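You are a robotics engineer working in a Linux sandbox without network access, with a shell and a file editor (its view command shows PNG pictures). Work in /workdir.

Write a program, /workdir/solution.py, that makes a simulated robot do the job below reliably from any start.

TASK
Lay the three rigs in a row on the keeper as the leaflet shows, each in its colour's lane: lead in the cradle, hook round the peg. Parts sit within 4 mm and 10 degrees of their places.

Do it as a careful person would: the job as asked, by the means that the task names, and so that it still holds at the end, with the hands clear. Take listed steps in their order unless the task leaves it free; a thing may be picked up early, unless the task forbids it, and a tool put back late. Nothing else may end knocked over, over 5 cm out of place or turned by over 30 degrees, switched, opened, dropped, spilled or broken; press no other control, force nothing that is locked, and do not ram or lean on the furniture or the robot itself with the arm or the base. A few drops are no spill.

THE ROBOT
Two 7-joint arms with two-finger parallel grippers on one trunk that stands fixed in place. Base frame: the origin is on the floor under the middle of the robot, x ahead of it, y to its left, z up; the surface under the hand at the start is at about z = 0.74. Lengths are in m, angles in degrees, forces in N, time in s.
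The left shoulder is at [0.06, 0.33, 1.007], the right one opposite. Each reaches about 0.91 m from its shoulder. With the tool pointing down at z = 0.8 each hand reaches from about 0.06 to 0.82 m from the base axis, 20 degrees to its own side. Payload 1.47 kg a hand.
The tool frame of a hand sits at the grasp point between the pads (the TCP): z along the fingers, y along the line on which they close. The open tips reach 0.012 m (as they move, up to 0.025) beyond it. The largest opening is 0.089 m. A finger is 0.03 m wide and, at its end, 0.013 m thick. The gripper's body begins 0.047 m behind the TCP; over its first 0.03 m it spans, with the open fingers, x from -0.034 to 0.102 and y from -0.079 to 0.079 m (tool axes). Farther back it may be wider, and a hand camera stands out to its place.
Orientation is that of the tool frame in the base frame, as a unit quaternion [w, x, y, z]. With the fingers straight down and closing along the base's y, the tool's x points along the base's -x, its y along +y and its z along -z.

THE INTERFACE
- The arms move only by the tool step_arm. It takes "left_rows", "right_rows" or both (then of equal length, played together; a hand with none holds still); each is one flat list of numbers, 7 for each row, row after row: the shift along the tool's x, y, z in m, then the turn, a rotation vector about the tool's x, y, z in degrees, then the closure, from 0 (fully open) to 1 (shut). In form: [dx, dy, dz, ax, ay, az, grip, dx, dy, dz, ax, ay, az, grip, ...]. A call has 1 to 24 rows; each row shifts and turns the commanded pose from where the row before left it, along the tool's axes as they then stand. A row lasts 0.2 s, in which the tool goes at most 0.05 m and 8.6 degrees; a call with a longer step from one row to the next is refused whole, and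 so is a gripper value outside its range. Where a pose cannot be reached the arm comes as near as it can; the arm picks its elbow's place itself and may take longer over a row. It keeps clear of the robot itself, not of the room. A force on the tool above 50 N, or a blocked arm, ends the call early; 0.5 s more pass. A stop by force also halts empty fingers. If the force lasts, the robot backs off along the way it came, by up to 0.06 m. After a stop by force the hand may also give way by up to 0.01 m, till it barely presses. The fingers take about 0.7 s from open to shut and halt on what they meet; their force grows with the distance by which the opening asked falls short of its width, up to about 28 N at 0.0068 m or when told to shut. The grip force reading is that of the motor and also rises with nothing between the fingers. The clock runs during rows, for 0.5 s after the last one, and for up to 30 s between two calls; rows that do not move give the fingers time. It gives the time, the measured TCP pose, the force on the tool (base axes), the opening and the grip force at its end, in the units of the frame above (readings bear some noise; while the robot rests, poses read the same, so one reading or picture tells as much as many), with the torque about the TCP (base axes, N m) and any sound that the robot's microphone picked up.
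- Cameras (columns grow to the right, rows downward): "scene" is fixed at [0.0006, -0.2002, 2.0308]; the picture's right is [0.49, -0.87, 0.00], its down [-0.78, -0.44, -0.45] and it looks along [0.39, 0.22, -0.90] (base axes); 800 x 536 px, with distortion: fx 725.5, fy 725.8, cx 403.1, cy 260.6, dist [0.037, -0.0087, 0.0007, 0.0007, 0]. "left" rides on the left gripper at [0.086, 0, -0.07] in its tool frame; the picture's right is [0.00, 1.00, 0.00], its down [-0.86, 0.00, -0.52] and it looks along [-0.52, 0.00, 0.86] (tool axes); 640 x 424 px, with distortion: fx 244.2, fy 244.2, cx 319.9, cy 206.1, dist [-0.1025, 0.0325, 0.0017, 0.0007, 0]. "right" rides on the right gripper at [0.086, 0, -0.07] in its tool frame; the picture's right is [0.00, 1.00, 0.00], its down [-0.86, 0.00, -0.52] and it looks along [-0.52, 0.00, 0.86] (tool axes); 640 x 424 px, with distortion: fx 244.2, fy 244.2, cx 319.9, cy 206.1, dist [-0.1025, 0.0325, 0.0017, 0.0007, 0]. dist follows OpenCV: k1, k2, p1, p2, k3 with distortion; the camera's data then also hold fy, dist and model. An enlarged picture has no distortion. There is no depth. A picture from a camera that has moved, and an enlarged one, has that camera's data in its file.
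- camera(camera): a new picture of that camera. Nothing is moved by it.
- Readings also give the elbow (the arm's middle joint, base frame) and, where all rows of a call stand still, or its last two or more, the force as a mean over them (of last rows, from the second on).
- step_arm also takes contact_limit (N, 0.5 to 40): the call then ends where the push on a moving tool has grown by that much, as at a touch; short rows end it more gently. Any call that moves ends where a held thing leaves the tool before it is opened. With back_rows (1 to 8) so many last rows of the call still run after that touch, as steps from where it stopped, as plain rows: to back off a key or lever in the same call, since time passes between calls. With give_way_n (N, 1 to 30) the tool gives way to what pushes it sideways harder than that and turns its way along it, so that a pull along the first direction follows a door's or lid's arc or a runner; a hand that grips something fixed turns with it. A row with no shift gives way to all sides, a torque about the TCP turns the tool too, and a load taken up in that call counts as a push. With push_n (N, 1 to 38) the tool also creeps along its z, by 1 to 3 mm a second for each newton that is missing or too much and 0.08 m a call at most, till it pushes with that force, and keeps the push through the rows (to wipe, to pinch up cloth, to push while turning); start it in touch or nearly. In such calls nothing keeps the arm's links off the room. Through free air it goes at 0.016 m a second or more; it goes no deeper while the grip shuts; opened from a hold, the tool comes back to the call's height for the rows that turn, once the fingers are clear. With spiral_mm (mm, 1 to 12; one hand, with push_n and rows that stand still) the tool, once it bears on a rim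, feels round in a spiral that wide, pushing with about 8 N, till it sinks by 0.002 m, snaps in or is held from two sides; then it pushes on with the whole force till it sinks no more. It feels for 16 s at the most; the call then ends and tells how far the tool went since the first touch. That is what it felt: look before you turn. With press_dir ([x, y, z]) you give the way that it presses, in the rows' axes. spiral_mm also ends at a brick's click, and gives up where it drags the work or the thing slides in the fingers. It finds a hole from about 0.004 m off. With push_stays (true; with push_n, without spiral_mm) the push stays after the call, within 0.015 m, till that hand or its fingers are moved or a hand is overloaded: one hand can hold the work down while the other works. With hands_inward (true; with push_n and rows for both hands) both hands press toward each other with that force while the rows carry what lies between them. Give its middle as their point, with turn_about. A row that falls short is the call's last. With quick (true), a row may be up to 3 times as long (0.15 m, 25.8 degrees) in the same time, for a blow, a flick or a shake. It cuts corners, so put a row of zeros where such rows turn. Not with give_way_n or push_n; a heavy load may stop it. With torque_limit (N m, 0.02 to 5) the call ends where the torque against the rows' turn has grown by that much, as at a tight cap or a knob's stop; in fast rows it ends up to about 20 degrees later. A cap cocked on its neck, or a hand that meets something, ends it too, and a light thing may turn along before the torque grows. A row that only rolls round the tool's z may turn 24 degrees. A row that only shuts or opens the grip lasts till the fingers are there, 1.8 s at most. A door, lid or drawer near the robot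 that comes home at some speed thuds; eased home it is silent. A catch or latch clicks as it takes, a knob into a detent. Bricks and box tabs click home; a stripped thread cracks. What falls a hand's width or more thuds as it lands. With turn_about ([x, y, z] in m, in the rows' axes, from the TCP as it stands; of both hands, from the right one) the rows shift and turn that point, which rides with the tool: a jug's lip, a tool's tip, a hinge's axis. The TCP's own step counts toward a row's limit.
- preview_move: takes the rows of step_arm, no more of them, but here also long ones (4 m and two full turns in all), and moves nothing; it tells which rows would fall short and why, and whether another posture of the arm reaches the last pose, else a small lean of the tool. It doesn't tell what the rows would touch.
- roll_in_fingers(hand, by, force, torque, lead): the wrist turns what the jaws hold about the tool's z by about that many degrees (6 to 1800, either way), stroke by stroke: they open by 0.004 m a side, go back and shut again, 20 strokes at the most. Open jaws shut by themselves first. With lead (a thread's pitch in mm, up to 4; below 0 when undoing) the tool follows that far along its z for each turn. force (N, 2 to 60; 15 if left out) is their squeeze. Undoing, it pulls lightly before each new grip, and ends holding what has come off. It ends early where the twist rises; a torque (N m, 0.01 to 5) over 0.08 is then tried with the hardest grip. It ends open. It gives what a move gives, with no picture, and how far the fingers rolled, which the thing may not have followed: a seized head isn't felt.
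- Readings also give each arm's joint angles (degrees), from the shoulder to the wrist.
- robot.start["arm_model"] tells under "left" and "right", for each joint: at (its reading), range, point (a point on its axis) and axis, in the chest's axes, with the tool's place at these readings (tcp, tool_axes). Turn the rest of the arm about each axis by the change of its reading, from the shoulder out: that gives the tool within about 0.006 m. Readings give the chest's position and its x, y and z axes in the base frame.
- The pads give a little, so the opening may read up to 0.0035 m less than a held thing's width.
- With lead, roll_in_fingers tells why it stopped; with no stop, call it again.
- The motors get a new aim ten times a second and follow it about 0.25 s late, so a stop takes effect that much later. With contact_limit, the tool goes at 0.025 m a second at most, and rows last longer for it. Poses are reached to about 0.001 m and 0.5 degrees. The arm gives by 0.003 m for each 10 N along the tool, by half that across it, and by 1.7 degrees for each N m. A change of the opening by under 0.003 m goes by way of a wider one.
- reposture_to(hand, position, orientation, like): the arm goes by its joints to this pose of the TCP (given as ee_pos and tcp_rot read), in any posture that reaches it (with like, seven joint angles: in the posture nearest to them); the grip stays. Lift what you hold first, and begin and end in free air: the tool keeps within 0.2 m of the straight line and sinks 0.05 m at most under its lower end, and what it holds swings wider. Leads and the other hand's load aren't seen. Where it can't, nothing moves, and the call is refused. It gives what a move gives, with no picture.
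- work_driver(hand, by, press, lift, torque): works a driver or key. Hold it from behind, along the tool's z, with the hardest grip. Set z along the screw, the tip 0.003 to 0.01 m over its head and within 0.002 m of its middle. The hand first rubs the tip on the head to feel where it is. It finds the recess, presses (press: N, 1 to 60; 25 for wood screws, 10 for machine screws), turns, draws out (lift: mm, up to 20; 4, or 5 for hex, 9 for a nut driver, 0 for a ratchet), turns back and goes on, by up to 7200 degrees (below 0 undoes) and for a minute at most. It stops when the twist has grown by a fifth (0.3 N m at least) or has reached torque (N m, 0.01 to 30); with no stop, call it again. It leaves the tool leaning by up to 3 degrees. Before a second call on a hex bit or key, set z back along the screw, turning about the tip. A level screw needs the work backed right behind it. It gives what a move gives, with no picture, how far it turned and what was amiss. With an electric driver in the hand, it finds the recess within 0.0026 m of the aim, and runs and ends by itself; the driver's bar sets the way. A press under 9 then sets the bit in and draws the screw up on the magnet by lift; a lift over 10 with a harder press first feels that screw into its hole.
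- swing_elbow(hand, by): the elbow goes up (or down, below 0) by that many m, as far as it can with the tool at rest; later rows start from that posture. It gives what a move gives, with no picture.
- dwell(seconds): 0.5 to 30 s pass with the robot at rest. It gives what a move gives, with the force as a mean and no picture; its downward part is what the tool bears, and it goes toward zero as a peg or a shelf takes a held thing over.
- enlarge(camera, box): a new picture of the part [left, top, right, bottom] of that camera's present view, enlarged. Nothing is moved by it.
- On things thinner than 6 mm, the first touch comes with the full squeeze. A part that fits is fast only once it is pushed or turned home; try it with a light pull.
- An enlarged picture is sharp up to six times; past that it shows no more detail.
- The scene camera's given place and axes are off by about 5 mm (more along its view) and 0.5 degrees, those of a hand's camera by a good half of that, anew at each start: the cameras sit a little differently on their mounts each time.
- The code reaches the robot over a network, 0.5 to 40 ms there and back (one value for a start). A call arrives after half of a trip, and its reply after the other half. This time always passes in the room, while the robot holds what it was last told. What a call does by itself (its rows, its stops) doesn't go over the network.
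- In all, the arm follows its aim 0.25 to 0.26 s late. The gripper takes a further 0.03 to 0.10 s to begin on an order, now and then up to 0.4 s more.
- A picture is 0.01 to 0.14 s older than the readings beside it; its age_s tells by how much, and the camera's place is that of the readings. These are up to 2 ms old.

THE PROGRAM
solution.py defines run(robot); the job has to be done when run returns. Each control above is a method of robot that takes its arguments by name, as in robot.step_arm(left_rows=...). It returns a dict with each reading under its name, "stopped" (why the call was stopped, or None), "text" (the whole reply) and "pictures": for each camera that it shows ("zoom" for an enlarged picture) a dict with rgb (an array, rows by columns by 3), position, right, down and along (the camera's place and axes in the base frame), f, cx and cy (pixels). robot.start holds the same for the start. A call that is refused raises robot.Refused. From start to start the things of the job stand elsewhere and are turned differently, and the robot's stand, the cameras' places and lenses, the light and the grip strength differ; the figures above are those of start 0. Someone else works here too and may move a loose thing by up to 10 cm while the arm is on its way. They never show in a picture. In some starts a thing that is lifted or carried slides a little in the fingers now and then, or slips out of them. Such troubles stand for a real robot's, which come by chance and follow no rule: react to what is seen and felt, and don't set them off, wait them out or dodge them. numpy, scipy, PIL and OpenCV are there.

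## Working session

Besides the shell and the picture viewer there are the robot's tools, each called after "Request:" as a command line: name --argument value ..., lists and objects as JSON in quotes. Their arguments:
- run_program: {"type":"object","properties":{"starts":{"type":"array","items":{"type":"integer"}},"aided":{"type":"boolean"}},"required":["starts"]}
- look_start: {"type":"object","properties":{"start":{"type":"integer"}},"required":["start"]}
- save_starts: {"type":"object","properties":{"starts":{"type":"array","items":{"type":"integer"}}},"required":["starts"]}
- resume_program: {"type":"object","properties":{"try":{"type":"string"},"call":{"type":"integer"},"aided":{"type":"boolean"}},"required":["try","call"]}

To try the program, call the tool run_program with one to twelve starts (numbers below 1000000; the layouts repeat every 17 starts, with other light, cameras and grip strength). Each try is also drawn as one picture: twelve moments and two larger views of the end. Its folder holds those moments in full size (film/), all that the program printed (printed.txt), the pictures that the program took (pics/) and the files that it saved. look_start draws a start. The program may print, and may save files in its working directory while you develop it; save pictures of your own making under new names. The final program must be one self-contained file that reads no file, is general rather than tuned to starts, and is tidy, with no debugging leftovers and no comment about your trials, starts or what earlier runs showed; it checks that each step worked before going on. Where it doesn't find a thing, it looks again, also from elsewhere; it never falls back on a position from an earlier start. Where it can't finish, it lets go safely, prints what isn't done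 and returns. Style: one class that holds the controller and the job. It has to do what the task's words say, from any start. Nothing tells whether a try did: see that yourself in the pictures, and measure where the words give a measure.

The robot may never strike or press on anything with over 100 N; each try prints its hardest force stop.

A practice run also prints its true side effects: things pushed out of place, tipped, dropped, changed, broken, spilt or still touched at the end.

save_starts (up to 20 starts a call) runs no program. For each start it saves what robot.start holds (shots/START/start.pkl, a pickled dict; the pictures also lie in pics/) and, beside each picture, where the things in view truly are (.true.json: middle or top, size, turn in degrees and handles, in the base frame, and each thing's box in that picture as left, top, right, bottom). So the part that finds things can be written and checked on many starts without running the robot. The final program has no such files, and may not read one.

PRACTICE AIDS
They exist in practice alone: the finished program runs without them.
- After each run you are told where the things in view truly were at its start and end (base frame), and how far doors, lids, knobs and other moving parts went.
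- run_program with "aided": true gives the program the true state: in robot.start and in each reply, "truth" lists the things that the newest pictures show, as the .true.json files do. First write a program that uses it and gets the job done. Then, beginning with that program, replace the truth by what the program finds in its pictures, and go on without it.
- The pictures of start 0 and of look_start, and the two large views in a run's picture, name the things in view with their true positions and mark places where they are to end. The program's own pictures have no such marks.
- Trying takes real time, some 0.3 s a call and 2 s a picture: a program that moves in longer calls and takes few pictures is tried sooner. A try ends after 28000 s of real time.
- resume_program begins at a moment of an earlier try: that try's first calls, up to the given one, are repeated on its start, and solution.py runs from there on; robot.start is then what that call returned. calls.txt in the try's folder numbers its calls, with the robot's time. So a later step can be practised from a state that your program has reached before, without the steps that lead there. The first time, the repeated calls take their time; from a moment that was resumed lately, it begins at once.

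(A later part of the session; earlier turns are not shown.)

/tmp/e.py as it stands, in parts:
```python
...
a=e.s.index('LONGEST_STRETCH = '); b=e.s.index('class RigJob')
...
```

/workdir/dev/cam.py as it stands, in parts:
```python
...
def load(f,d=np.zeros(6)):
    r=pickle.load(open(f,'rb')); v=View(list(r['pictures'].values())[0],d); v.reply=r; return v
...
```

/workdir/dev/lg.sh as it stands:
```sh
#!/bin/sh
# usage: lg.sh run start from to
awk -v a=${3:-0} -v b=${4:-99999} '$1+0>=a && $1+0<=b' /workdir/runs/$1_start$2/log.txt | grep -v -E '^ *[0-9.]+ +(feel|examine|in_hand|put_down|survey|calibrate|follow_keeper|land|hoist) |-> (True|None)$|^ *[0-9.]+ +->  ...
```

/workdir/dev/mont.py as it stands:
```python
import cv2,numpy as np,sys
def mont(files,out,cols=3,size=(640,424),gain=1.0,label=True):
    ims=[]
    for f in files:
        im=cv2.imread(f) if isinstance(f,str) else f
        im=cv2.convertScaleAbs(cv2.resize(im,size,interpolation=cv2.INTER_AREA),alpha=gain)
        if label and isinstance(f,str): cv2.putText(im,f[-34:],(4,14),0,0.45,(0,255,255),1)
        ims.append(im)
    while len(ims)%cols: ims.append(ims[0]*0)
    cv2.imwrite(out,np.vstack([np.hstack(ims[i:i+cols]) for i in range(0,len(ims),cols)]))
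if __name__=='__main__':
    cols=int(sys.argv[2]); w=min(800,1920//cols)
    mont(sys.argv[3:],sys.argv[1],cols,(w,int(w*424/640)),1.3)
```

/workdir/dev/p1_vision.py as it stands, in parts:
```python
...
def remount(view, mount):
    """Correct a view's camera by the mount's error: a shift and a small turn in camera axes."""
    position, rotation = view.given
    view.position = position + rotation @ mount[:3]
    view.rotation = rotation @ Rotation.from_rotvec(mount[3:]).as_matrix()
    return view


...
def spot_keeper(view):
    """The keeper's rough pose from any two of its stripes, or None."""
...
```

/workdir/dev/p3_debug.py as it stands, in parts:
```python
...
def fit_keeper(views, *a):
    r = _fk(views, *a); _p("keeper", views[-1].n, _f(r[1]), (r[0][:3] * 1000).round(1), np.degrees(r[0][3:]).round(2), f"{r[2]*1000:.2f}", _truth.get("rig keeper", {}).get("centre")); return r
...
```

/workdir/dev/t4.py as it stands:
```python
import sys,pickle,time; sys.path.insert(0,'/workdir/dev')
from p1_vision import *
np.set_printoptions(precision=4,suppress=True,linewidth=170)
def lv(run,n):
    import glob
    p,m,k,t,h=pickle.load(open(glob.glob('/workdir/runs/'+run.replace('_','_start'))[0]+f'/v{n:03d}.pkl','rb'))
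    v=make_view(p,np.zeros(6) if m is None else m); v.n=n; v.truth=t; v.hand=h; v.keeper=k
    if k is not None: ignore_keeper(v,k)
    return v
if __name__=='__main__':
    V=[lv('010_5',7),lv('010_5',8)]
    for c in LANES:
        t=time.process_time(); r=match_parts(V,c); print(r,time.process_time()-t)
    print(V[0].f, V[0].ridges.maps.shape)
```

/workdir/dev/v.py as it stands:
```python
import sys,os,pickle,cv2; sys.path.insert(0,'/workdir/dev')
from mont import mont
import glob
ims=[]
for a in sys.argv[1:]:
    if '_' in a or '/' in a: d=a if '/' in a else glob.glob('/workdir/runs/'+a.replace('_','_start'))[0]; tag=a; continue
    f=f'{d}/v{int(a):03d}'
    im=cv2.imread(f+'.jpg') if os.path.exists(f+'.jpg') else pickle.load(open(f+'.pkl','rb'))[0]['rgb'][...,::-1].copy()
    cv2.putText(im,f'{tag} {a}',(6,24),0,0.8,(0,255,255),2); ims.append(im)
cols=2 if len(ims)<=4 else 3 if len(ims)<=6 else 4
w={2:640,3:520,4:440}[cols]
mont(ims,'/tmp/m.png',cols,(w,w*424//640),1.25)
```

View /tmp/m.png

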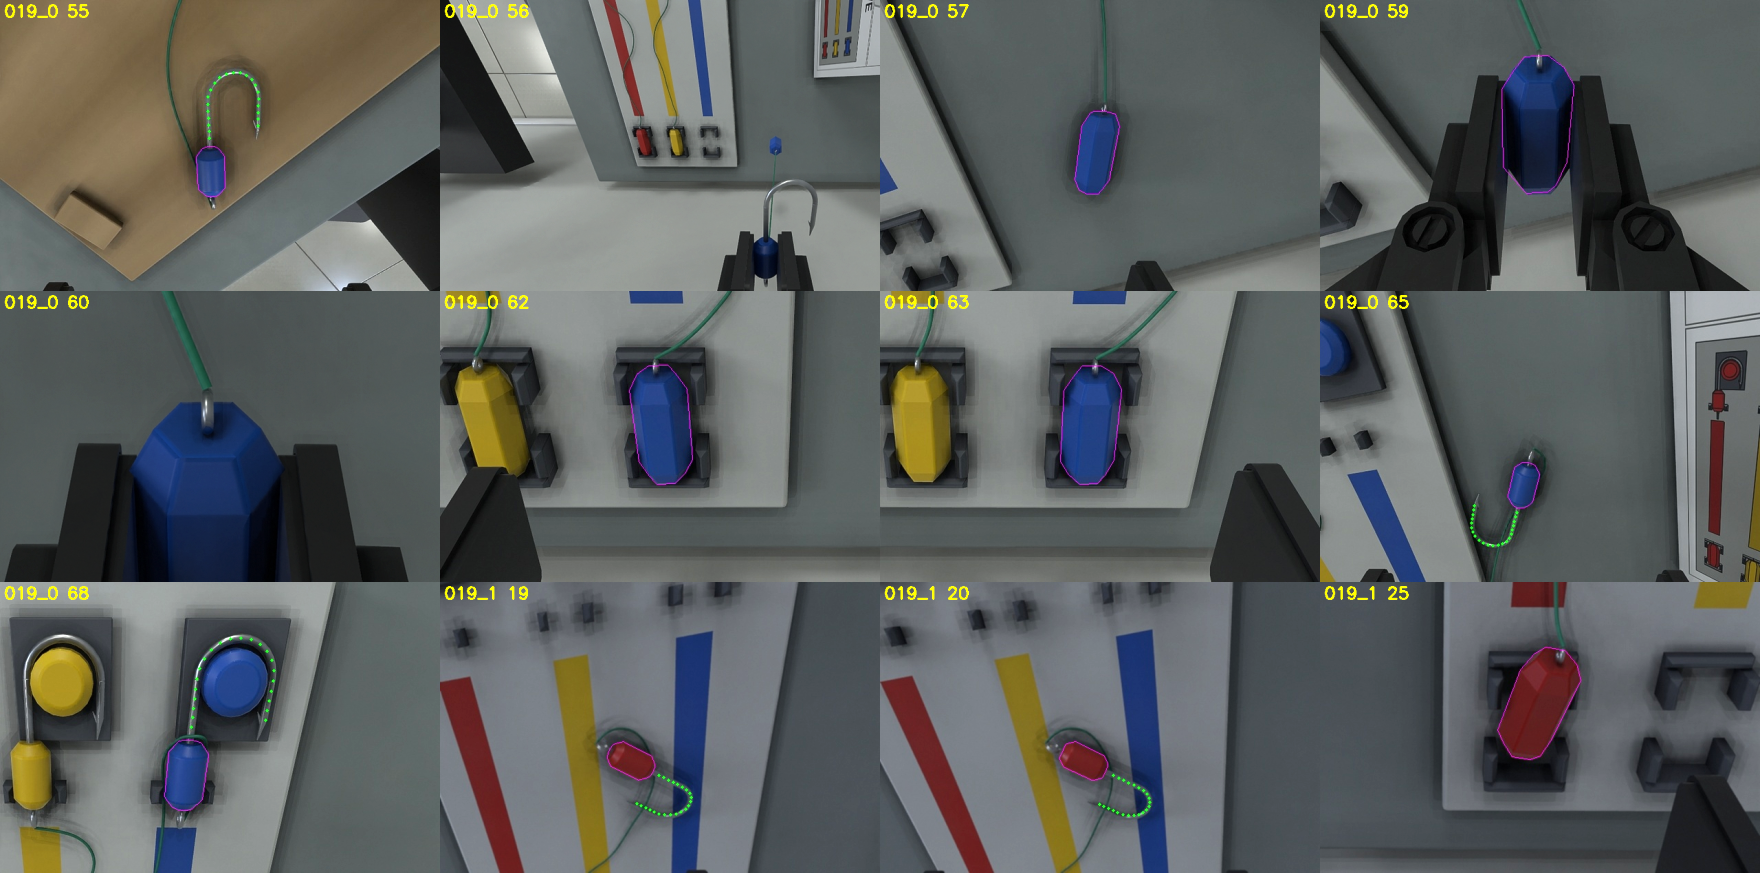

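```bash
cd /workdir/dev; cat > tt.py <<'EOF'
import sys,pickle,glob
run,col=sys.argv[1],sys.argv[2]
for n in range(int(sys.argv[3]),int(sys.argv[4])+1):
    p,m,k,t,h=pickle.load(open(glob.glob('/workdir/runs/'+run.replace('_','_start'))[0]+f'/v{n:03d}.pkl','rb'))
    print(n,' | '.join(f"{x['name'].split()[0][0]}{x['name'].split()[-1]} {x['centre']} {x.get('yaw','')} t{x.get('tilt','')}" for x in t if x['name'].split()[0] in col.split(',') and 'braid' not in x['name']))
EOF
python3 tt.py 019_0 blue 55 66; python3 tt.py 019_1 red 9 21; python3 t8.py 019 | cut -c1-150; python3 v.py 019_1 10 11 13 18 019_3 64 66 71 38 49 
```

```text
55 bhook [0.408, 0.132, 0.754] 141.0 t14 | bweight [0.456, 0.037, 0.757] 64.0 t0
56 bhook [0.662, -0.373, 1.053] -90.0 t8 | bweight [0.665, -0.388, 0.827] 56.0 t86
57 bhook [0.654, -0.201, 0.746] -98.0 t19 | bweight [0.668, -0.376, 0.748] -110.0 t180
58 bhook [0.654, -0.201, 0.746] -98.0 t19 | bweight [0.668, -0.376, 0.748] -110.0 t180
59 bhook [0.656, -0.206, 0.745] -111.0 t18 | bweight [0.669, -0.376, 0.788] -111.0 t180
60 bhook [0.656, -0.207, 0.745] -116.0 t18 | bweight [0.669, -0.376, 0.788] -111.0 t180
61 bhook [0.626, -0.237, 0.745] 108.0 t15 | bweight [0.558, -0.397, 0.788] -90.0 t178
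62 bhook [0.623, -0.231, 0.745] 66.0 t14 | bweight [0.558, -0.397, 0.76] -89.0 t180
63 bhook [0.623, -0.231, 0.745] 66.0 t14 | bweight [0.558, -0.397, 0.76] -89.0 t180
64 bhook [0.623, -0.231, 0.745] 66.0 t14 | bweight [0.558, -0.397, 0.76] -89.0 t180
65 bhook [0.623, -0.231, 0.745] 66.0 t14 | bweight [0.558, -0.397, 0.76] -89.0 t180
66 bhook [0.568, -0.164, 0.78] -90.0 t11 | bweight [0.556, -0.337, 0.76] -89.0 t180
9 rhook [0.484, 0.246, 0.745] -32.0 t14 | rweight [0.713, 0.177, 0.748] -44.0 t0
10 rhook [0.484, 0.246, 0.745] -32.0 t14 | rweight [0.713, 0.177, 0.748] -44.0 t0
11 rhook [0.694, -0.412, 1.053] -90.0 t10 | rweight [0.666, -0.446, 0.827] 179.0 t94
12 rhook [0.541, -0.29, 0.757] -103.0 t18 | rweight [0.65, -0.43, 0.748] -41.0 t0
13 rhook [0.541, -0.29, 0.757] -103.0 t18 | rweight [0.65, -0.43, 0.748] -41.0 t0
14 rhook [0.541, -0.29, 0.757] -103.0 t18 | rweight [0.65, -0.429, 0.788] -42.0 t0
15 rhook [0.541, -0.29, 0.757] -103.0 t18 | rweight [0.65, -0.429, 0.788] -42.0 t0
16 rhook [0.531, -0.315, 0.757] 147.0 t14 | rweight [0.448, -0.445, 0.786] -90.0 t0
17 rhook [0.531, -0.317, 0.757] 144.0 t14 | rweight [0.448, -0.447, 0.76] -89.0 t0
18 rhook [0.531, -0.317, 0.757] 144.0 t14 | rweight [0.448, -0.447, 0.76] -89.0 t0
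19 rhook [0.531, -0.317, 0.757] 144.0 t14 | rweight [0.448, -0.447, 0.76] -89.0 t0
20 rhook [0.531, -0.317, 0.757] 144.0 t14 | rweight [0.448, -0.447, 0.76] -89.0 t0
21 rhook [0.458, -0.212, 0.782] -91.0 t9 | rweight [0.45, -0.436, 0.764] -100.0 t13
019_start0 re(2,13,-35°,t14) yeh(-0,2,-1°,t20) ye(1,1,0°,t19) be(-7,-13,166°,t14)
     [-32->148: -10,-17,150°,t180] [170->150: -0,6,152°,t60] [100->100: 8,4,106°,t0] [-117->70: 4,-3,70°,t180]
019_start1 re(-3,-4,-116°,t14) y(-1,-1,-1°,t164) yeh(-0,1,1°,t166) ye(2,3,8°,t166) be(10,31,-30°,t5)
     [136->136: -12,-7,139°,t0] [-143->70: -9,7,69°,t60] [100->100: 11,2,102°,t0] [56->70: 8,1,57°,t0]
019_start2 reeee(1,10,-12°,t14) reh(3,7,-0°,t13) reheheeh(11,33,-58°,t14) reheee(3,31,-30°,t14) yeeee(9,3,8°,t168)
     [196->69: -1,4,136°,t90] [75->75: 1,16,80°,t120] [99->99: -12,4,96°,t180] [95->95: -5,10,97°,t120] [97->97: -0,16,101°,t120] [-136->69: 11,4,90°,
019_start3 ye(11,39,-46°,t14) b(2,3,6°,t166)
     [-148->69: 3,1,71°,t180]
```

View /tmp/m.png

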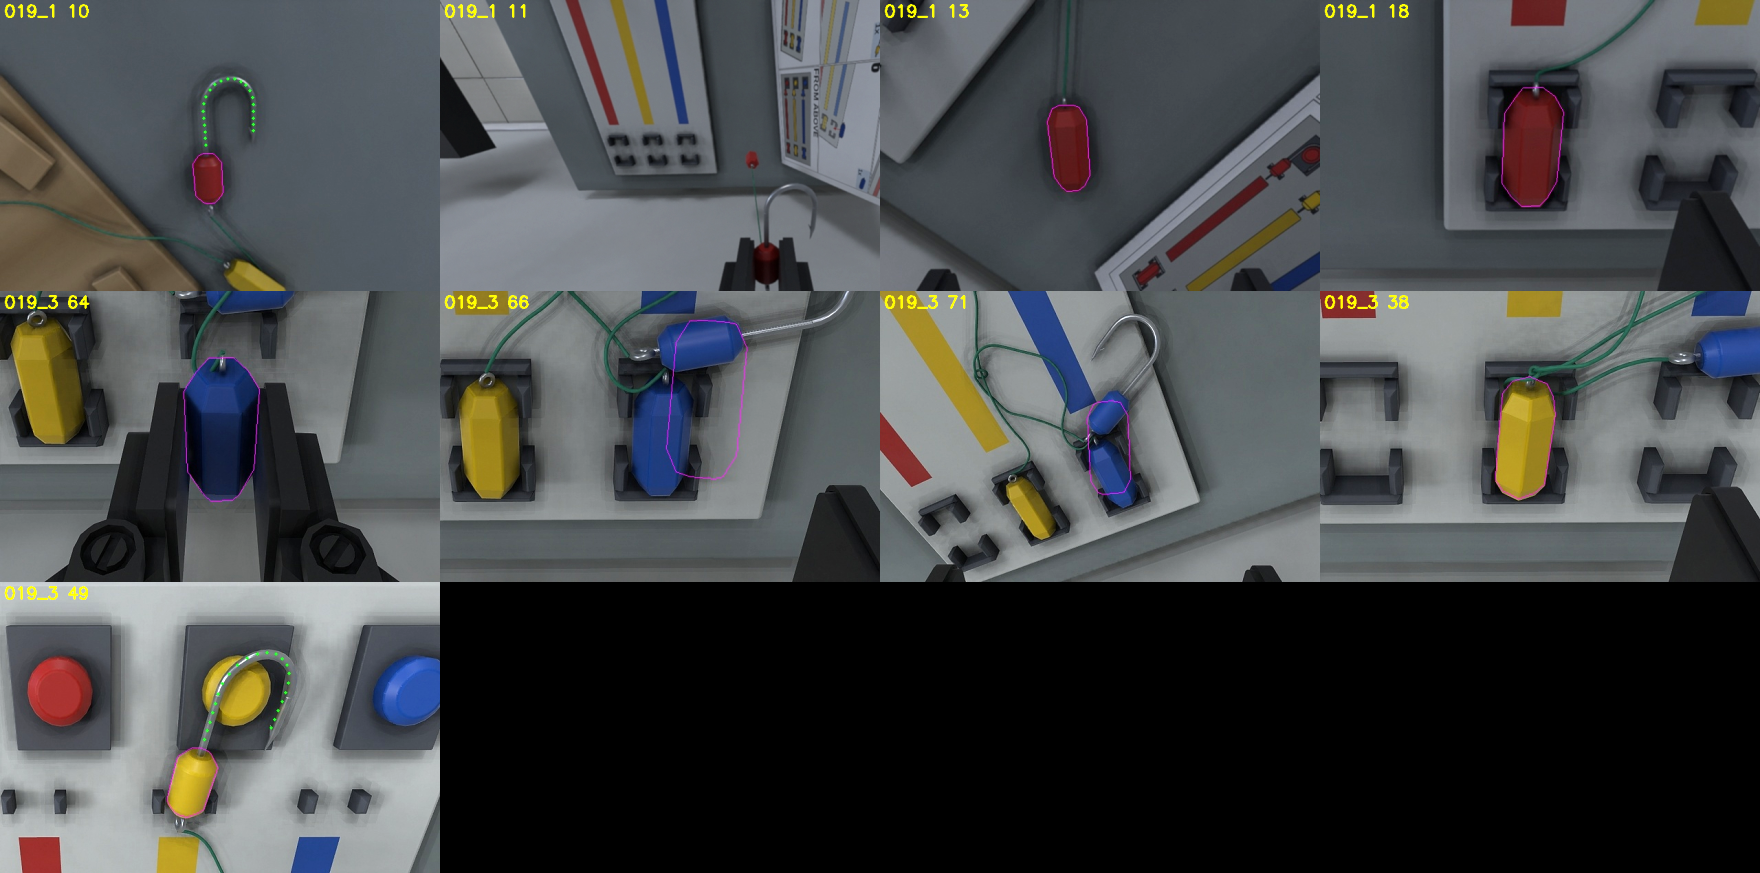

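```bash
cd /workdir/dev; cat > z.py <<'EOF'
# zoom: z.py run n cx cy half [n cx cy half ...]  (fractions of the picture width/height)
import sys,pickle,glob,cv2; from mont import mont
ims=[]; a=sys.argv[1:]
while a:
    if '_' in a[0]: d=glob.glob('/workdir/runs/'+a.pop(0).replace('_','_start'))[0]
    n,cx,cy,h=int(a[0]),*map(float,a[1:4]); a=a[4:]
    im=pickle.load(open(f'{d}/v{n:03d}.pkl','rb'))[0]['rgb'][...,::-1].copy(); H,W=im.shape[:2]
    k=250/(h*W); M=__import__('numpy').array([[k,0,250-k*cx*W],[0,k,250-k*cy*H]]); im=cv2.warpAffine(im,M,(500,500),flags=cv2.INTER_CUBIC)
    cv2.putText(im,str(n),(6,24),0,0.8,(0,255,255),2); ims.append(im)
mont(ims,'/tmp/m.png',min(3,len(ims)),(500,500),1.25)
EOF
python3 z.py 019_0 65 0.44 0.72 0.14 66 0.5 0.6 0.35 019_1 20 0.5 0.65 0.16
```

```text
(no output)
```

View /tmp/m.png

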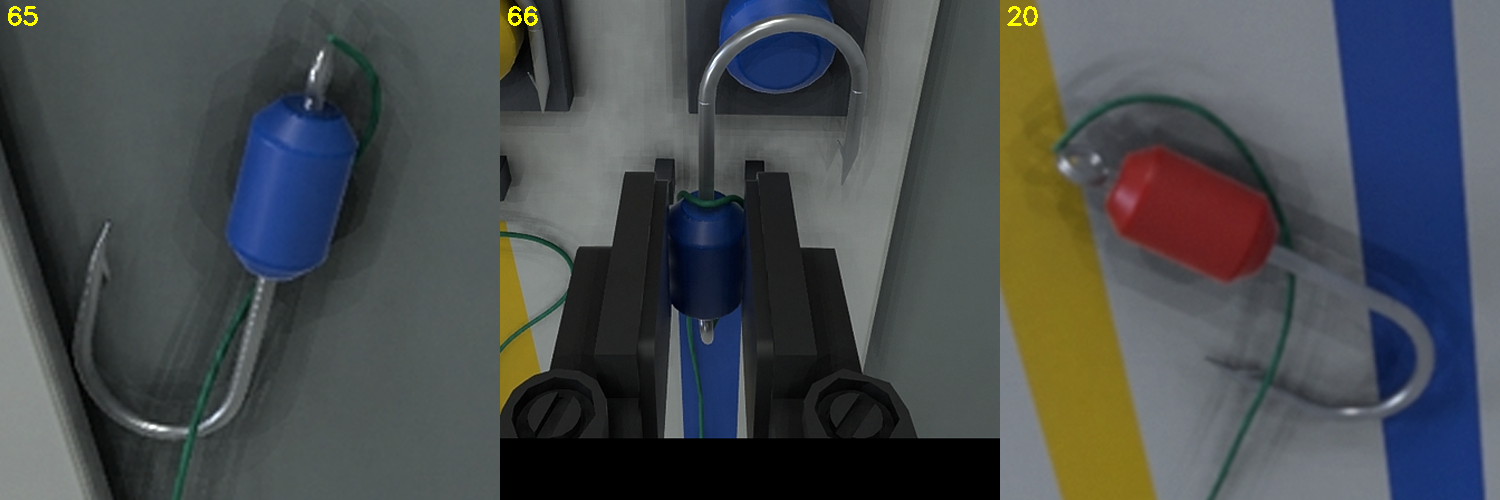

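```bash
cd /workdir; W=130 dev/lg.sh 019 2 25 160 | grep -v " fit " ; python3 dev/tt.py 019_2 red,blue 10 20; python3 dev/v.py 019_2 7 10 12 14 15 17 19 41 78 86 118 129
```

```text
25 keeper 6 [.3452 -.3815 .7521 -0.2 0.0 0.0] [-2.1 3.4 1.5] [-0.92 0.14 0.05] 0.29 [0.36, -0.38, .753]
33 -> {'hook': '[.4992 -.1092 .7583 321.2 16.8 9.2]', 'lead': '[.5466 .0597 .7470 195.7 -4.8 0.6]'}
33 fetch red hook
41 pick right red hook [.5078 -.0913 .7556 325.6 18.4 4.9] .004
47 fol touch [.5076 -.0905 .7527 -34.2 6.0 7.0] off [-0.1 0.2 1. ] F [-0.2, 0.2, -0.1] w .0227 J3 5.2 cr .000
53 -> None None
53 -> False
53 fetch red hook
58 pick right red hook [.5353 -.1090 .7464 255.2 2.2 -8.6] .004
65 fol touch [.5360 -.1089 .7494 -104.8 1.0 7.0] off [0.2 0.2 7. ] F [-0.7, 0.7, 0.0] w .0282 J3 -1.9 cr .000
73 fol None [.5289 -.1074 .7936 -104.8 1.4 7.0] off [-1.7 0.1 -3.9] F [-0.7, 0.4, -0.3] w .0208 J3 -1.6 cr .000
73 rub right hook [.5353 -.1090 .7464 255.2 2.2 -8.6] [.0271 .0129 0. ] 255.17315043276506
78 fol touch [.5279 -.1122 .7516 -104.8 0.0 0.0] off [-0.6 0.1 2.2] F [-0.9, 0.3, 0.7] w 0.0 J3 0.3 cr .000
82 -> None None
82 -> False
82 fetch red hook
87 pick right red hook [.5465 -.1218 .7460 258.2 -1.3 12.3] .004
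93 fol touch [.5474 -.1224 .7428 -101.9 -0.6 6.9] off [ 0.4 -0.4 0.7] F [1.7, 0.3, 0.3] w .0287 J3 -3.5 cr .000
94 -> [-.0004 .0000 .0033 0.0 -0.7 5.4] None
94 layout right [.5466 .0597 .7470 195.7 -4.8 0.6] way 70 [ .495 -.505 0.74 ]
116 follow_keeper
117 keeper 15 [.3458 -.3877 .7521 -0.5 0.0 0.0] [-2.1 3.4 1.5] [-0.92 0.14 0.05] 0.28 [0.36, -0.38, .753]
117 layout right [.5466 .0597 .7470 195.7 -4.8 0.6] way 69 [ .494 -.512 0.74 ]
134 fol touch [.3730 -.3573 .7565 79.6 0.8 8.4] off [ 1.4 0.2 12.2] F [0.3, -0.7, 0.1] w .0137 J3 -19.0 cr .000
139 seat_lead red
151 -> False
159 -> {'hook': '[.3731 -.3580 .7612 79.5 0.3 14.1]', 'lead': '[.4969 -.4887 .7573 -60.4 54.2 5.8]'}
159 seat_lead red
10 rhook [0.513, -0.115, 0.751] 146.0 t18 | rweight [0.558, 0.07, 0.748] -164.0 t0 | bhook [0.562, 0.144, 0.745] 179.0 t13 | bweight [0.525, -0.027, 0.748] 74.0 t60
11 rhook [0.525, -0.128, 0.745] 76.0 t13 | rweight [0.558, 0.07, 0.748] -164.0 t0 | bhook [0.567, 0.143, 0.745] 177.0 t14 | bweight [0.525, -0.027, 0.748] 74.0 t60
12 rhook [0.525, -0.128, 0.745] 76.0 t13 | rweight [0.558, 0.07, 0.748] -164.0 t0 | bhook [0.567, 0.143, 0.745] 177.0 t14 | bweight [0.525, -0.027, 0.748] 74.0 t60
13 rhook [0.528, -0.136, 0.745] 79.0 t14 | rweight [0.558, 0.07, 0.748] -164.0 t0 | bhook [0.593, 0.151, 0.745] -110.0 t14 | bweight [0.525, -0.027, 0.748] 74.0 t60
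14 rhook [0.528, -0.136, 0.745] 78.0 t14 | rweight [0.558, 0.07, 0.748] -164.0 t0 | bhook [0.595, 0.153, 0.745] -135.0 t14 | bweight [0.525, -0.027, 0.748] 74.0 t60
15 rhook [0.504, -0.47, 1.054] -90.0 t10 | rweight [0.492, -0.489, 0.827] 87.0 t86 | bhook [0.53, -0.152, 0.745] -135.0 t13 | bweight [0.537, -0.021, 0.748] 74.0 t60
16 rhook [0.386, -0.34, 0.757] -112.0 t14 | rweight [0.504, -0.478, 0.763] -44.0 t90 | bhook [0.53, -0.152, 0.745] -135.0 t13 | bweight [0.537, -0.021, 0.748] 74.0 t60
17 rhook [0.386, -0.34, 0.757] -112.0 t14 | rweight [0.504, -0.478, 0.763] -44.0 t90 | bhook [0.53, -0.152, 0.745] -135.0 t13 | bweight [0.537, -0.021, 0.748] 74.0 t60
18 rhook [0.386, -0.34, 0.757] -112.0 t14 | rweight [0.504, -0.478, 0.763] -44.0 t90 | bhook [0.53, -0.152, 0.745] -135.0 t13 | bweight [0.537, -0.021, 0.748] 74.0 t60
19 rhook [0.386, -0.34, 0.757] -112.0 t14 | rweight [0.504, -0.478, 0.763] -44.0 t90 | bhook [0.53, -0.152, 0.745] -135.0 t13 | bweight [0.537, -0.021, 0.748] 74.0 t60
20 rhook [0.386, -0.34, 0.757] -112.0 t14 | rweight [0.504, -0.478, 0.763] -44.0 t90 | bhook [0.53, -0.152, 0.745] -135.0 t13 | bweight [0.537, -0.021, 0.748] 74.0 t60
```

View /tmp/m.png

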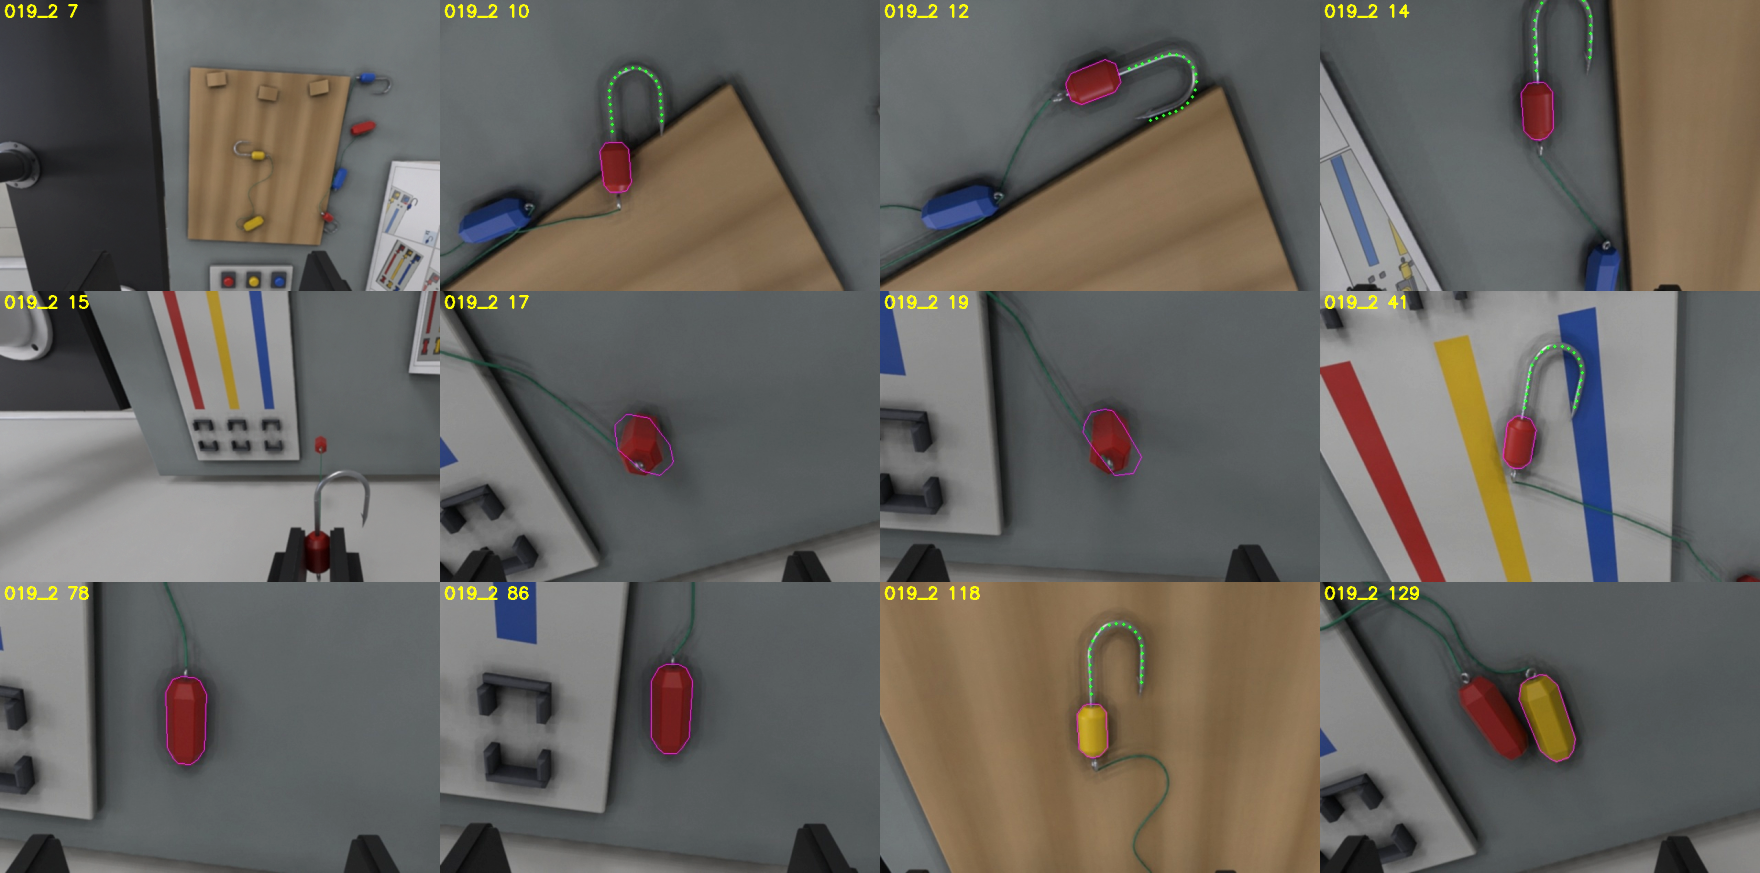

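```bash
cd /workdir; grep -h -E " keeper [0-9]" runs/019_start*/log.txt | awk '{k=$0; sub(/^ +/,"",k); print k}' | sed -E 's/ +/ /g' | awk 'NR==1||$3<8||NR%4==0' | cut -c1-130 | head -24; W=150 dev/lg.sh 019 2 220 246;  W=150 dev/lg.sh 019 2 514 540; W=150 dev/lg.sh 019 2 958 986 | uniq; python3 dev/v.py 019_2 1 2 3 4 5 6
```

```text
24.7 keeper 6 [0.5036 -0.2802 0.7516 0.0 0.0 0.0] [ 0. 2.5 -3.9] [-0.15 0.1 -0.14] 0.13 [0.51, -0.28, 0.753]
305.8 keeper 37 [0.5037 -0.2800 0.7516 -0.0 0.0 0.0] [ 0. 2.5 -3.9] [-0.15 0.1 -0.14] 0.27 [0.51, -0.28, 0.753]
26.2 keeper 6 [0.5032 -0.3288 0.7513 0.0 0.0 0.0] [ 1.4 -0.7 -1.5] [-0.16 0.07 0.11] 0.18 [0.51, -0.33, 0.753]
67.3 keeper 11 [0.5030 -0.3287 0.7513 -0.0 0.0 0.0] [ 1.4 -0.7 -1.5] [-0.16 0.07 0.11] 0.37 [0.51, -0.33, 0.753]
589.2 keeper 71 [0.5030 -0.3281 0.7513 -0.2 0.0 0.0] [ 1.4 -0.7 -1.5] [-0.16 0.07 0.11] 0.44 [0.51, -0.33, 0.753]
25.2 keeper 6 [0.3452 -0.3815 0.7521 -0.2 0.0 0.0] [-2.1 3.4 1.5] [-0.92 0.14 0.05] 0.29 [0.36, -0.38, 0.753]
357.7 keeper 64 [0.3459 -0.3884 0.7521 -0.5 0.0 0.0] [-2.1 3.4 1.5] [-0.92 0.14 0.05] 0.24 [0.36, -0.38, 0.753]
828.8 keeper 106 [0.3458 -0.3879 0.7521 -0.5 0.0 0.0] [-2.1 3.4 1.5] [-0.92 0.14 0.05] 0.25 [0.36, -0.38, 0.753]
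25.1 keeper 6 [0.4539 -0.2803 0.7517 -0.5 0.0 0.0] [-0.5 -1. -0.6] [-0.11 0.14 0.35] 0.13 [0.46, -0.28, 0.753]
181.6 keeper 31 [0.4567 -0.2794 0.7517 -0.7 0.0 0.0] [-0.5 -1. -0.6] [-0.11 0.14 0.35] 0.30 [0.46, -0.28, 0.753]
314.6 keeper 53 [0.4530 -0.2804 0.7517 -0.7 0.0 0.0] [-0.5 -1. -0.6] [-0.11 0.14 0.35] 0.27 [0.46, -0.28, 0.753]
220 -> {'hook': '[.3731 -.3580 .7612 79.5 0.3 14.1]', 'lead': '[.4950 -.4863 .7655 -46.5 66.4 1.8]'}
220 fetch red hook
223 fol None [.3225 -.3729 .8193 79.7 -0.2 0.1] off [-1.8 1.6 -1.9] F [-0.3, 0.3, -0.6] w .0885 J3 16.6 cr .000
225 fol None [.3720 -.3838 .8232 79.3 0.4 0.0] off [ 3.5 -1.1 2. ] F [-0.5, -0.4, -0.3] w .0885 J3 18.2 cr .000
226 fit [40, 41] red hook [.3647 -.3522 .7592 69.0 -1.1 13.5] m0.26 w0.89 TRUE [ .3732 -.348 .757 ] 68 t14
226 pick right red hook [.3647 -.3522 .7592 69.0 -1.1 13.5] .004
230 fol touch [.3640 -.3535 .7630 69.1 -0.6 7.0] off [-0.3 -1.5 7.7] F [0.1, -0.1, -0.1] w .0232 J3 21.9 cr .000
238 rub right hook [.3647 -.3522 .7592 69.0 -1.1 13.5] [ .0221 .0203 -0. ] 69.03715467671033
242 fol touch [.3588 -.3577 .7650 69.1 0.3 -0.4] off [-0.4 -0.4 2.8] F [0.0, -0.3, 1.0] w .0004 J3 22.2 cr .000
521 fit [77, 78] red lead [.4865 -.4868 .7476 95.9 1.9 -0.1] m0.12 w1.00 TRUE [ .493 -.478 .748] 96 t180
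521 pick right red lead [.4865 -.4868 .7476 95.9 1.9 -0.1] .003
525 fol touch [.4863 -.4876 .7492 95.6 1.1 -0.3] off [-0.2 -0.8 4.6] F [0.3, 0.8, -0.3] w .027 J3 -6.1 cr .000
531 -> [.0012 .0000 -.0020 0.0 0.7 0.1] [-.866 0.5 -0. ]
532 fol the held thing left th [.4867 -.4880 .7657 95.6 1.2 -0.3] off [ 0. -0.1 -24. ] F [-0.5, 0.7, -0.4] w 0.0 J3 -6.2 cr .000
532 shift right red lead [.0012 .0000 -.0020 0.0 0.7 0.1] [.4952 -.4490 .7481 99.5 0.0 0.0]
539 -> False
958 -> {'hook': '[.3263 .0165 .7580 78.9 6.1 11.7]', 'lead': '[.3483 -.1205 .7630 -152.7 -10.7 17.0]'}
958 fetch yellow hook
964 fit [117, 118] yellow hook [.3254 .0225 .7573 81.5 2.5 13.4] m0.22 w1.00 TRUE [.3345 .0262 .754 ] 82 t14
964 pick right yellow hook [.3254 .0225 .7573 81.5 2.5 13.4] .004
968 fol touch [.3263 .0221 .7599 81.7 1.1 7.2] off [ 1.4 -0.4 6.6] F [0.3, 0.0, 0.6] w .0231 J3 0.5 cr .000
977 rub right hook [.3254 .0225 .7573 81.5 2.5 13.4] [ .0288 .0085 -0. ] 81.50404211009449
981 fol touch [.3180 .0207 .7618 81.6 0.1 -0.4] off [-0.3 0.3 1.5] F [0.3, -0.4, 0.0] w 0.0 J3 0.5 cr .000
```

View /tmp/m.png

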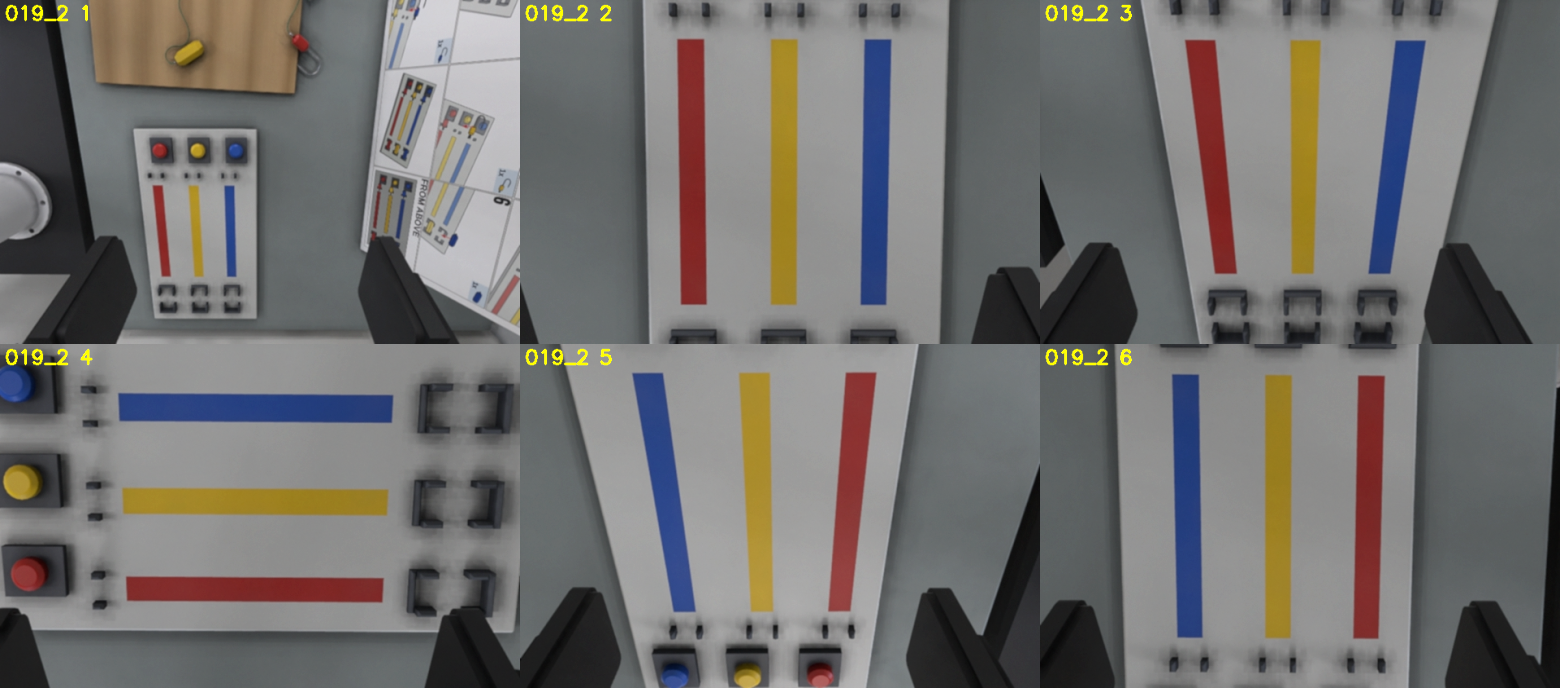

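```bash
cd /workdir/dev; cat > /tmp/c.py <<'EOF'
import sys; sys.path.insert(0,'/workdir/dev')
from t4 import *
for run in ('019_2','019_0'):
    V=[lv(run,n) for n in range(1,7)]
    for v in V:
        remount(v,np.zeros(6)); k=spot_keeper(v); print(v.n,v.hand,k, fit_keeper([v],np.zeros(6),k,('keeper',))[1:] if k is not None else None)
EOF
python3 /tmp/c.py
```

```text
1 [  0.45    -0.2286   1.0783  90.1663 -14.9536  -0.0218] [ 0.3454 -0.3771  0.752  -0.6485  0.      0.    ] (array([ 0.3454, -0.3773,  0.752 , -0.1845,  0.    ,  0.    ]), np.float64(0.0003348503554224996))
2 [  0.3452  -0.3806   0.9686  90.     -25.9892   0.    ] [ 0.3463 -0.3782  0.752   0.0091  0.      0.    ] (array([ 0.3464, -0.3782,  0.752 , -0.1123,  0.    ,  0.    ]), np.float64(0.00012523656061361643))
3 [ 0.3435 -0.3472  0.8645 90.0041 -2.9168 -0.1622] [ 0.3466 -0.3779  0.752  -0.0123  0.      0.    ] (array([ 0.3466, -0.3784,  0.752 , -0.1885,  0.    ,  0.    ]), np.float64(0.0001833686236919086))
4 [  0.3489  -0.3767   0.9324   0.2191 -20.9789   0.076 ] [ 0.3537 -0.3743  0.752  -0.1058  0.      0.    ] (array([ 0.3537, -0.3742,  0.752 , -0.0965,  0.    ,  0.    ]), np.float64(0.0001527438420656494))
5 [  0.3455  -0.4065   0.864  -90.3224  -2.6741  -0.0735] [ 0.3579 -0.3816  0.752  -0.1662  0.      0.    ] (array([ 0.3579, -0.381 ,  0.752 , -0.1406,  0.    ,  0.    ]), np.float64(0.00020699921690311486))
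6 [  0.3455  -0.362    0.9005 -89.7771 -25.8134   0.1151] [ 0.358  -0.3813  0.752   0.0051  0.      0.    ] (array([ 0.358 , -0.3811,  0.752 , -0.1405,  0.    ,  0.    ]), np.float64(0.00010436816409458078))
1 [  0.4495  -0.2281   1.0782  89.989  -15.034    0.0832] [ 0.502  -0.2763  0.752  -0.2165  0.      0.    ] (array([ 0.502 , -0.277 ,  0.752 , -0.0289,  0.    ,  0.    ]), np.float64(0.0004309639837544847))
2 [  0.5017  -0.2822   0.969   90.1554 -25.9103   0.0474] [ 0.5029 -0.2767  0.752  -0.1656  0.      0.    ] (array([ 0.5029, -0.2757,  0.752 , -0.1381,  0.    ,  0.    ]), np.float64(0.0005898225490902562))
3 [ 0.5036 -0.2439  0.862  89.8356 -3.1597  0.0856] [ 0.5032 -0.2761  0.752  -0.2588  0.      0.    ] (array([ 0.5032, -0.2782,  0.752 , -0.15  ,  0.    ,  0.    ]), np.float64(0.0011813449319050058))
4 [  0.5061  -0.2765   0.9323   0.1654 -20.9784  -0.2638] [ 0.5069 -0.2797  0.752  -0.1515  0.      0.    ] (array([ 0.5069, -0.2794,  0.752 , -0.0999,  0.    ,  0.    ]), np.float64(0.0007562069949030616))
5 [  0.5017  -0.3054   0.8638 -89.9188  -3.081   -0.0022] [ 0.5041 -0.2841  0.752  -0.0379  0.      0.    ] (array([ 0.5041, -0.2819,  0.752 , -0.1637,  0.    ,  0.    ]), np.float64(0.0011760984322482537))
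6 [  0.5026  -0.2605   0.8993 -90.1554 -25.9103  -0.0474] [ 0.504  -0.2835  0.752  -0.1717  0.      0.    ] (array([ 0.504 , -0.2822,  0.752 , -0.1702,  0.    ,  0.    ]), np.float64(0.000764175629317361))
```

```bash
cd /workdir; W=170 dev/lg.sh 019 3 33 140 | uniq; python3 dev/v.py 019_3 7 9 10 12 14 16 18 19 30 31 33 121
```

```text
33 -> {'hook': '[.6102 .2424 .7505 34.6 11.5 -54.7]', 'lead': '[.6701 .0912 .7484 120.4 -0.4 -9.8]'}
33 fetch red hook
44 keeper 10 [.4540 -.2803 .7517 -0.5 0.0 0.0] [-1.1 -0.3 -0.6] [-0.26 -0.03 0.83] 0.13 [0.46, -0.28, .753]
51 fit [11, 12] red hook [.6082 .2457 .7478 33.9 12.1 -54.6] m0.19 w0.94 TRUE [.6089 .2464 .753 ] 35 t54
51 pick left red hook [.6082 .2457 .7478 33.9 12.1 -54.6] .004
55 follow left touch [.6099 .2444 .7574 34.0 6.1 7.0] off [ 2.3 -1.5 13.6] F [0.5, 0.4, 0.2] w .0227 J3 0.1 cr .000
59 rub left hook [.6082 .2457 .7478 33.9 12.1 -54.6] [-.0069 .0292 0. ] 33.857971618460816
63 follow left touch [.6090 .2389 .7559 34.1 -0.0 0.1] off [-0.9 0.6 5.1] F [0.0, 0.4, 0.6] w 0.0 J3 0.3 cr .000
66 follow left None [.6013 .2676 .7530 34.1 0.0 0.0] off [-0.8 -0.5 -2.9] F [-1.6, -1.0, 3.7] w 0.0 J3 -0.1 cr .000
68 -> None None
68 -> False
68 fetch red hook
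72 fit [13, 14] red hook [.6184 .2642 .7345 48.2 16.1 -70.2] m3.52 w0.16 TRUE [.6266 .2739 .745 ] 84 t166
72 fit [13, 14] red hook [.6227 .2719 .7510 61.9 -11.7 198.3] m4.20 w0.53 TRUE [.6266 .2739 .745 ] 84 t166
72 fit [13, 14] red hook [.6256 .2721 .7461 75.0 -16.9 160.8] m3.54 w0.36 TRUE [.6266 .2739 .745 ] 84 t166
72 fit [14] red hook [.6276 .2734 .7461 82.6 -0.0 162.9] m0.14 w1.00 TRUE [.6266 .2739 .745 ] 84 t166
72 fit [14] red hook [.6275 .2733 .7455 82.4 -0.8 163.3] m0.11 w1.00 TRUE [.6266 .2739 .745 ] 84 t166
72 pick left red hook [.6276 .2734 .7461 82.6 -0.0 162.9] .004
80 follow left touch [.6282 .2733 .7429 82.5 0.2 6.9] off [ 1.1 -0.1 0.7] F [-0.8, 0.1, 1.1] w .0224 J3 -2.2 cr .000
86 -> None None
86 -> False
86 fetch red hook
90 fit [15, 16] red hook [.6281 .2730 .7464 86.3 -2.1 170.7] minf w0.05 TRUE [.5759 .2528 .766 ] 175 t70
90 fit [15, 16] red hook [.6299 .2622 .7467 202.1 28.7 177.2] minf w0.49 TRUE [.5759 .2528 .766 ] 175 t70
90 fit [16] red hook [.6331 .2697 .7462 203.6 1.3 178.9] minf w0.45 TRUE [.5759 .2528 .766 ] 175 t70
90 fit [16] red hook [.5709 .2307 .7479 149.4 5.7 -135.4] m0.79 w0.48 TRUE [.5759 .2528 .766 ] 175 t70
103 fit [17, 18] red hook [.6215 .2482 .7223 200.1 58.1 168.9] minf w0.39 TRUE [.721 .2122 .745 ] 28 t13
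103 fit [17, 18] red hook [.6525 .2357 .7693 271.4 22.9 -56.9] minf w0.30 TRUE [.721 .2122 .745 ] 28 t13
103 fit [17, 18] red hook [.6538 .2341 .7691 177.4 44.5 180.4] minf w0.39 TRUE [.721 .2122 .745 ] 28 t13
103 fit [18] red hook [.6243 .2329 .8166 159.0 72.6 151.3] minf w0.51 TRUE [.721 .2122 .745 ] 28 t13
103 fit [18] red hook [.6307 .2334 .8080 257.8 -1.1 -56.6] m2.57 w0.74 TRUE [.721 .2122 .745 ] 28 t13
103 -> False
128 -> {'lead': '[.6701 .0912 .7484 120.4 -0.4 -9.8]'}
128 fetch red lead
138 -> False
```

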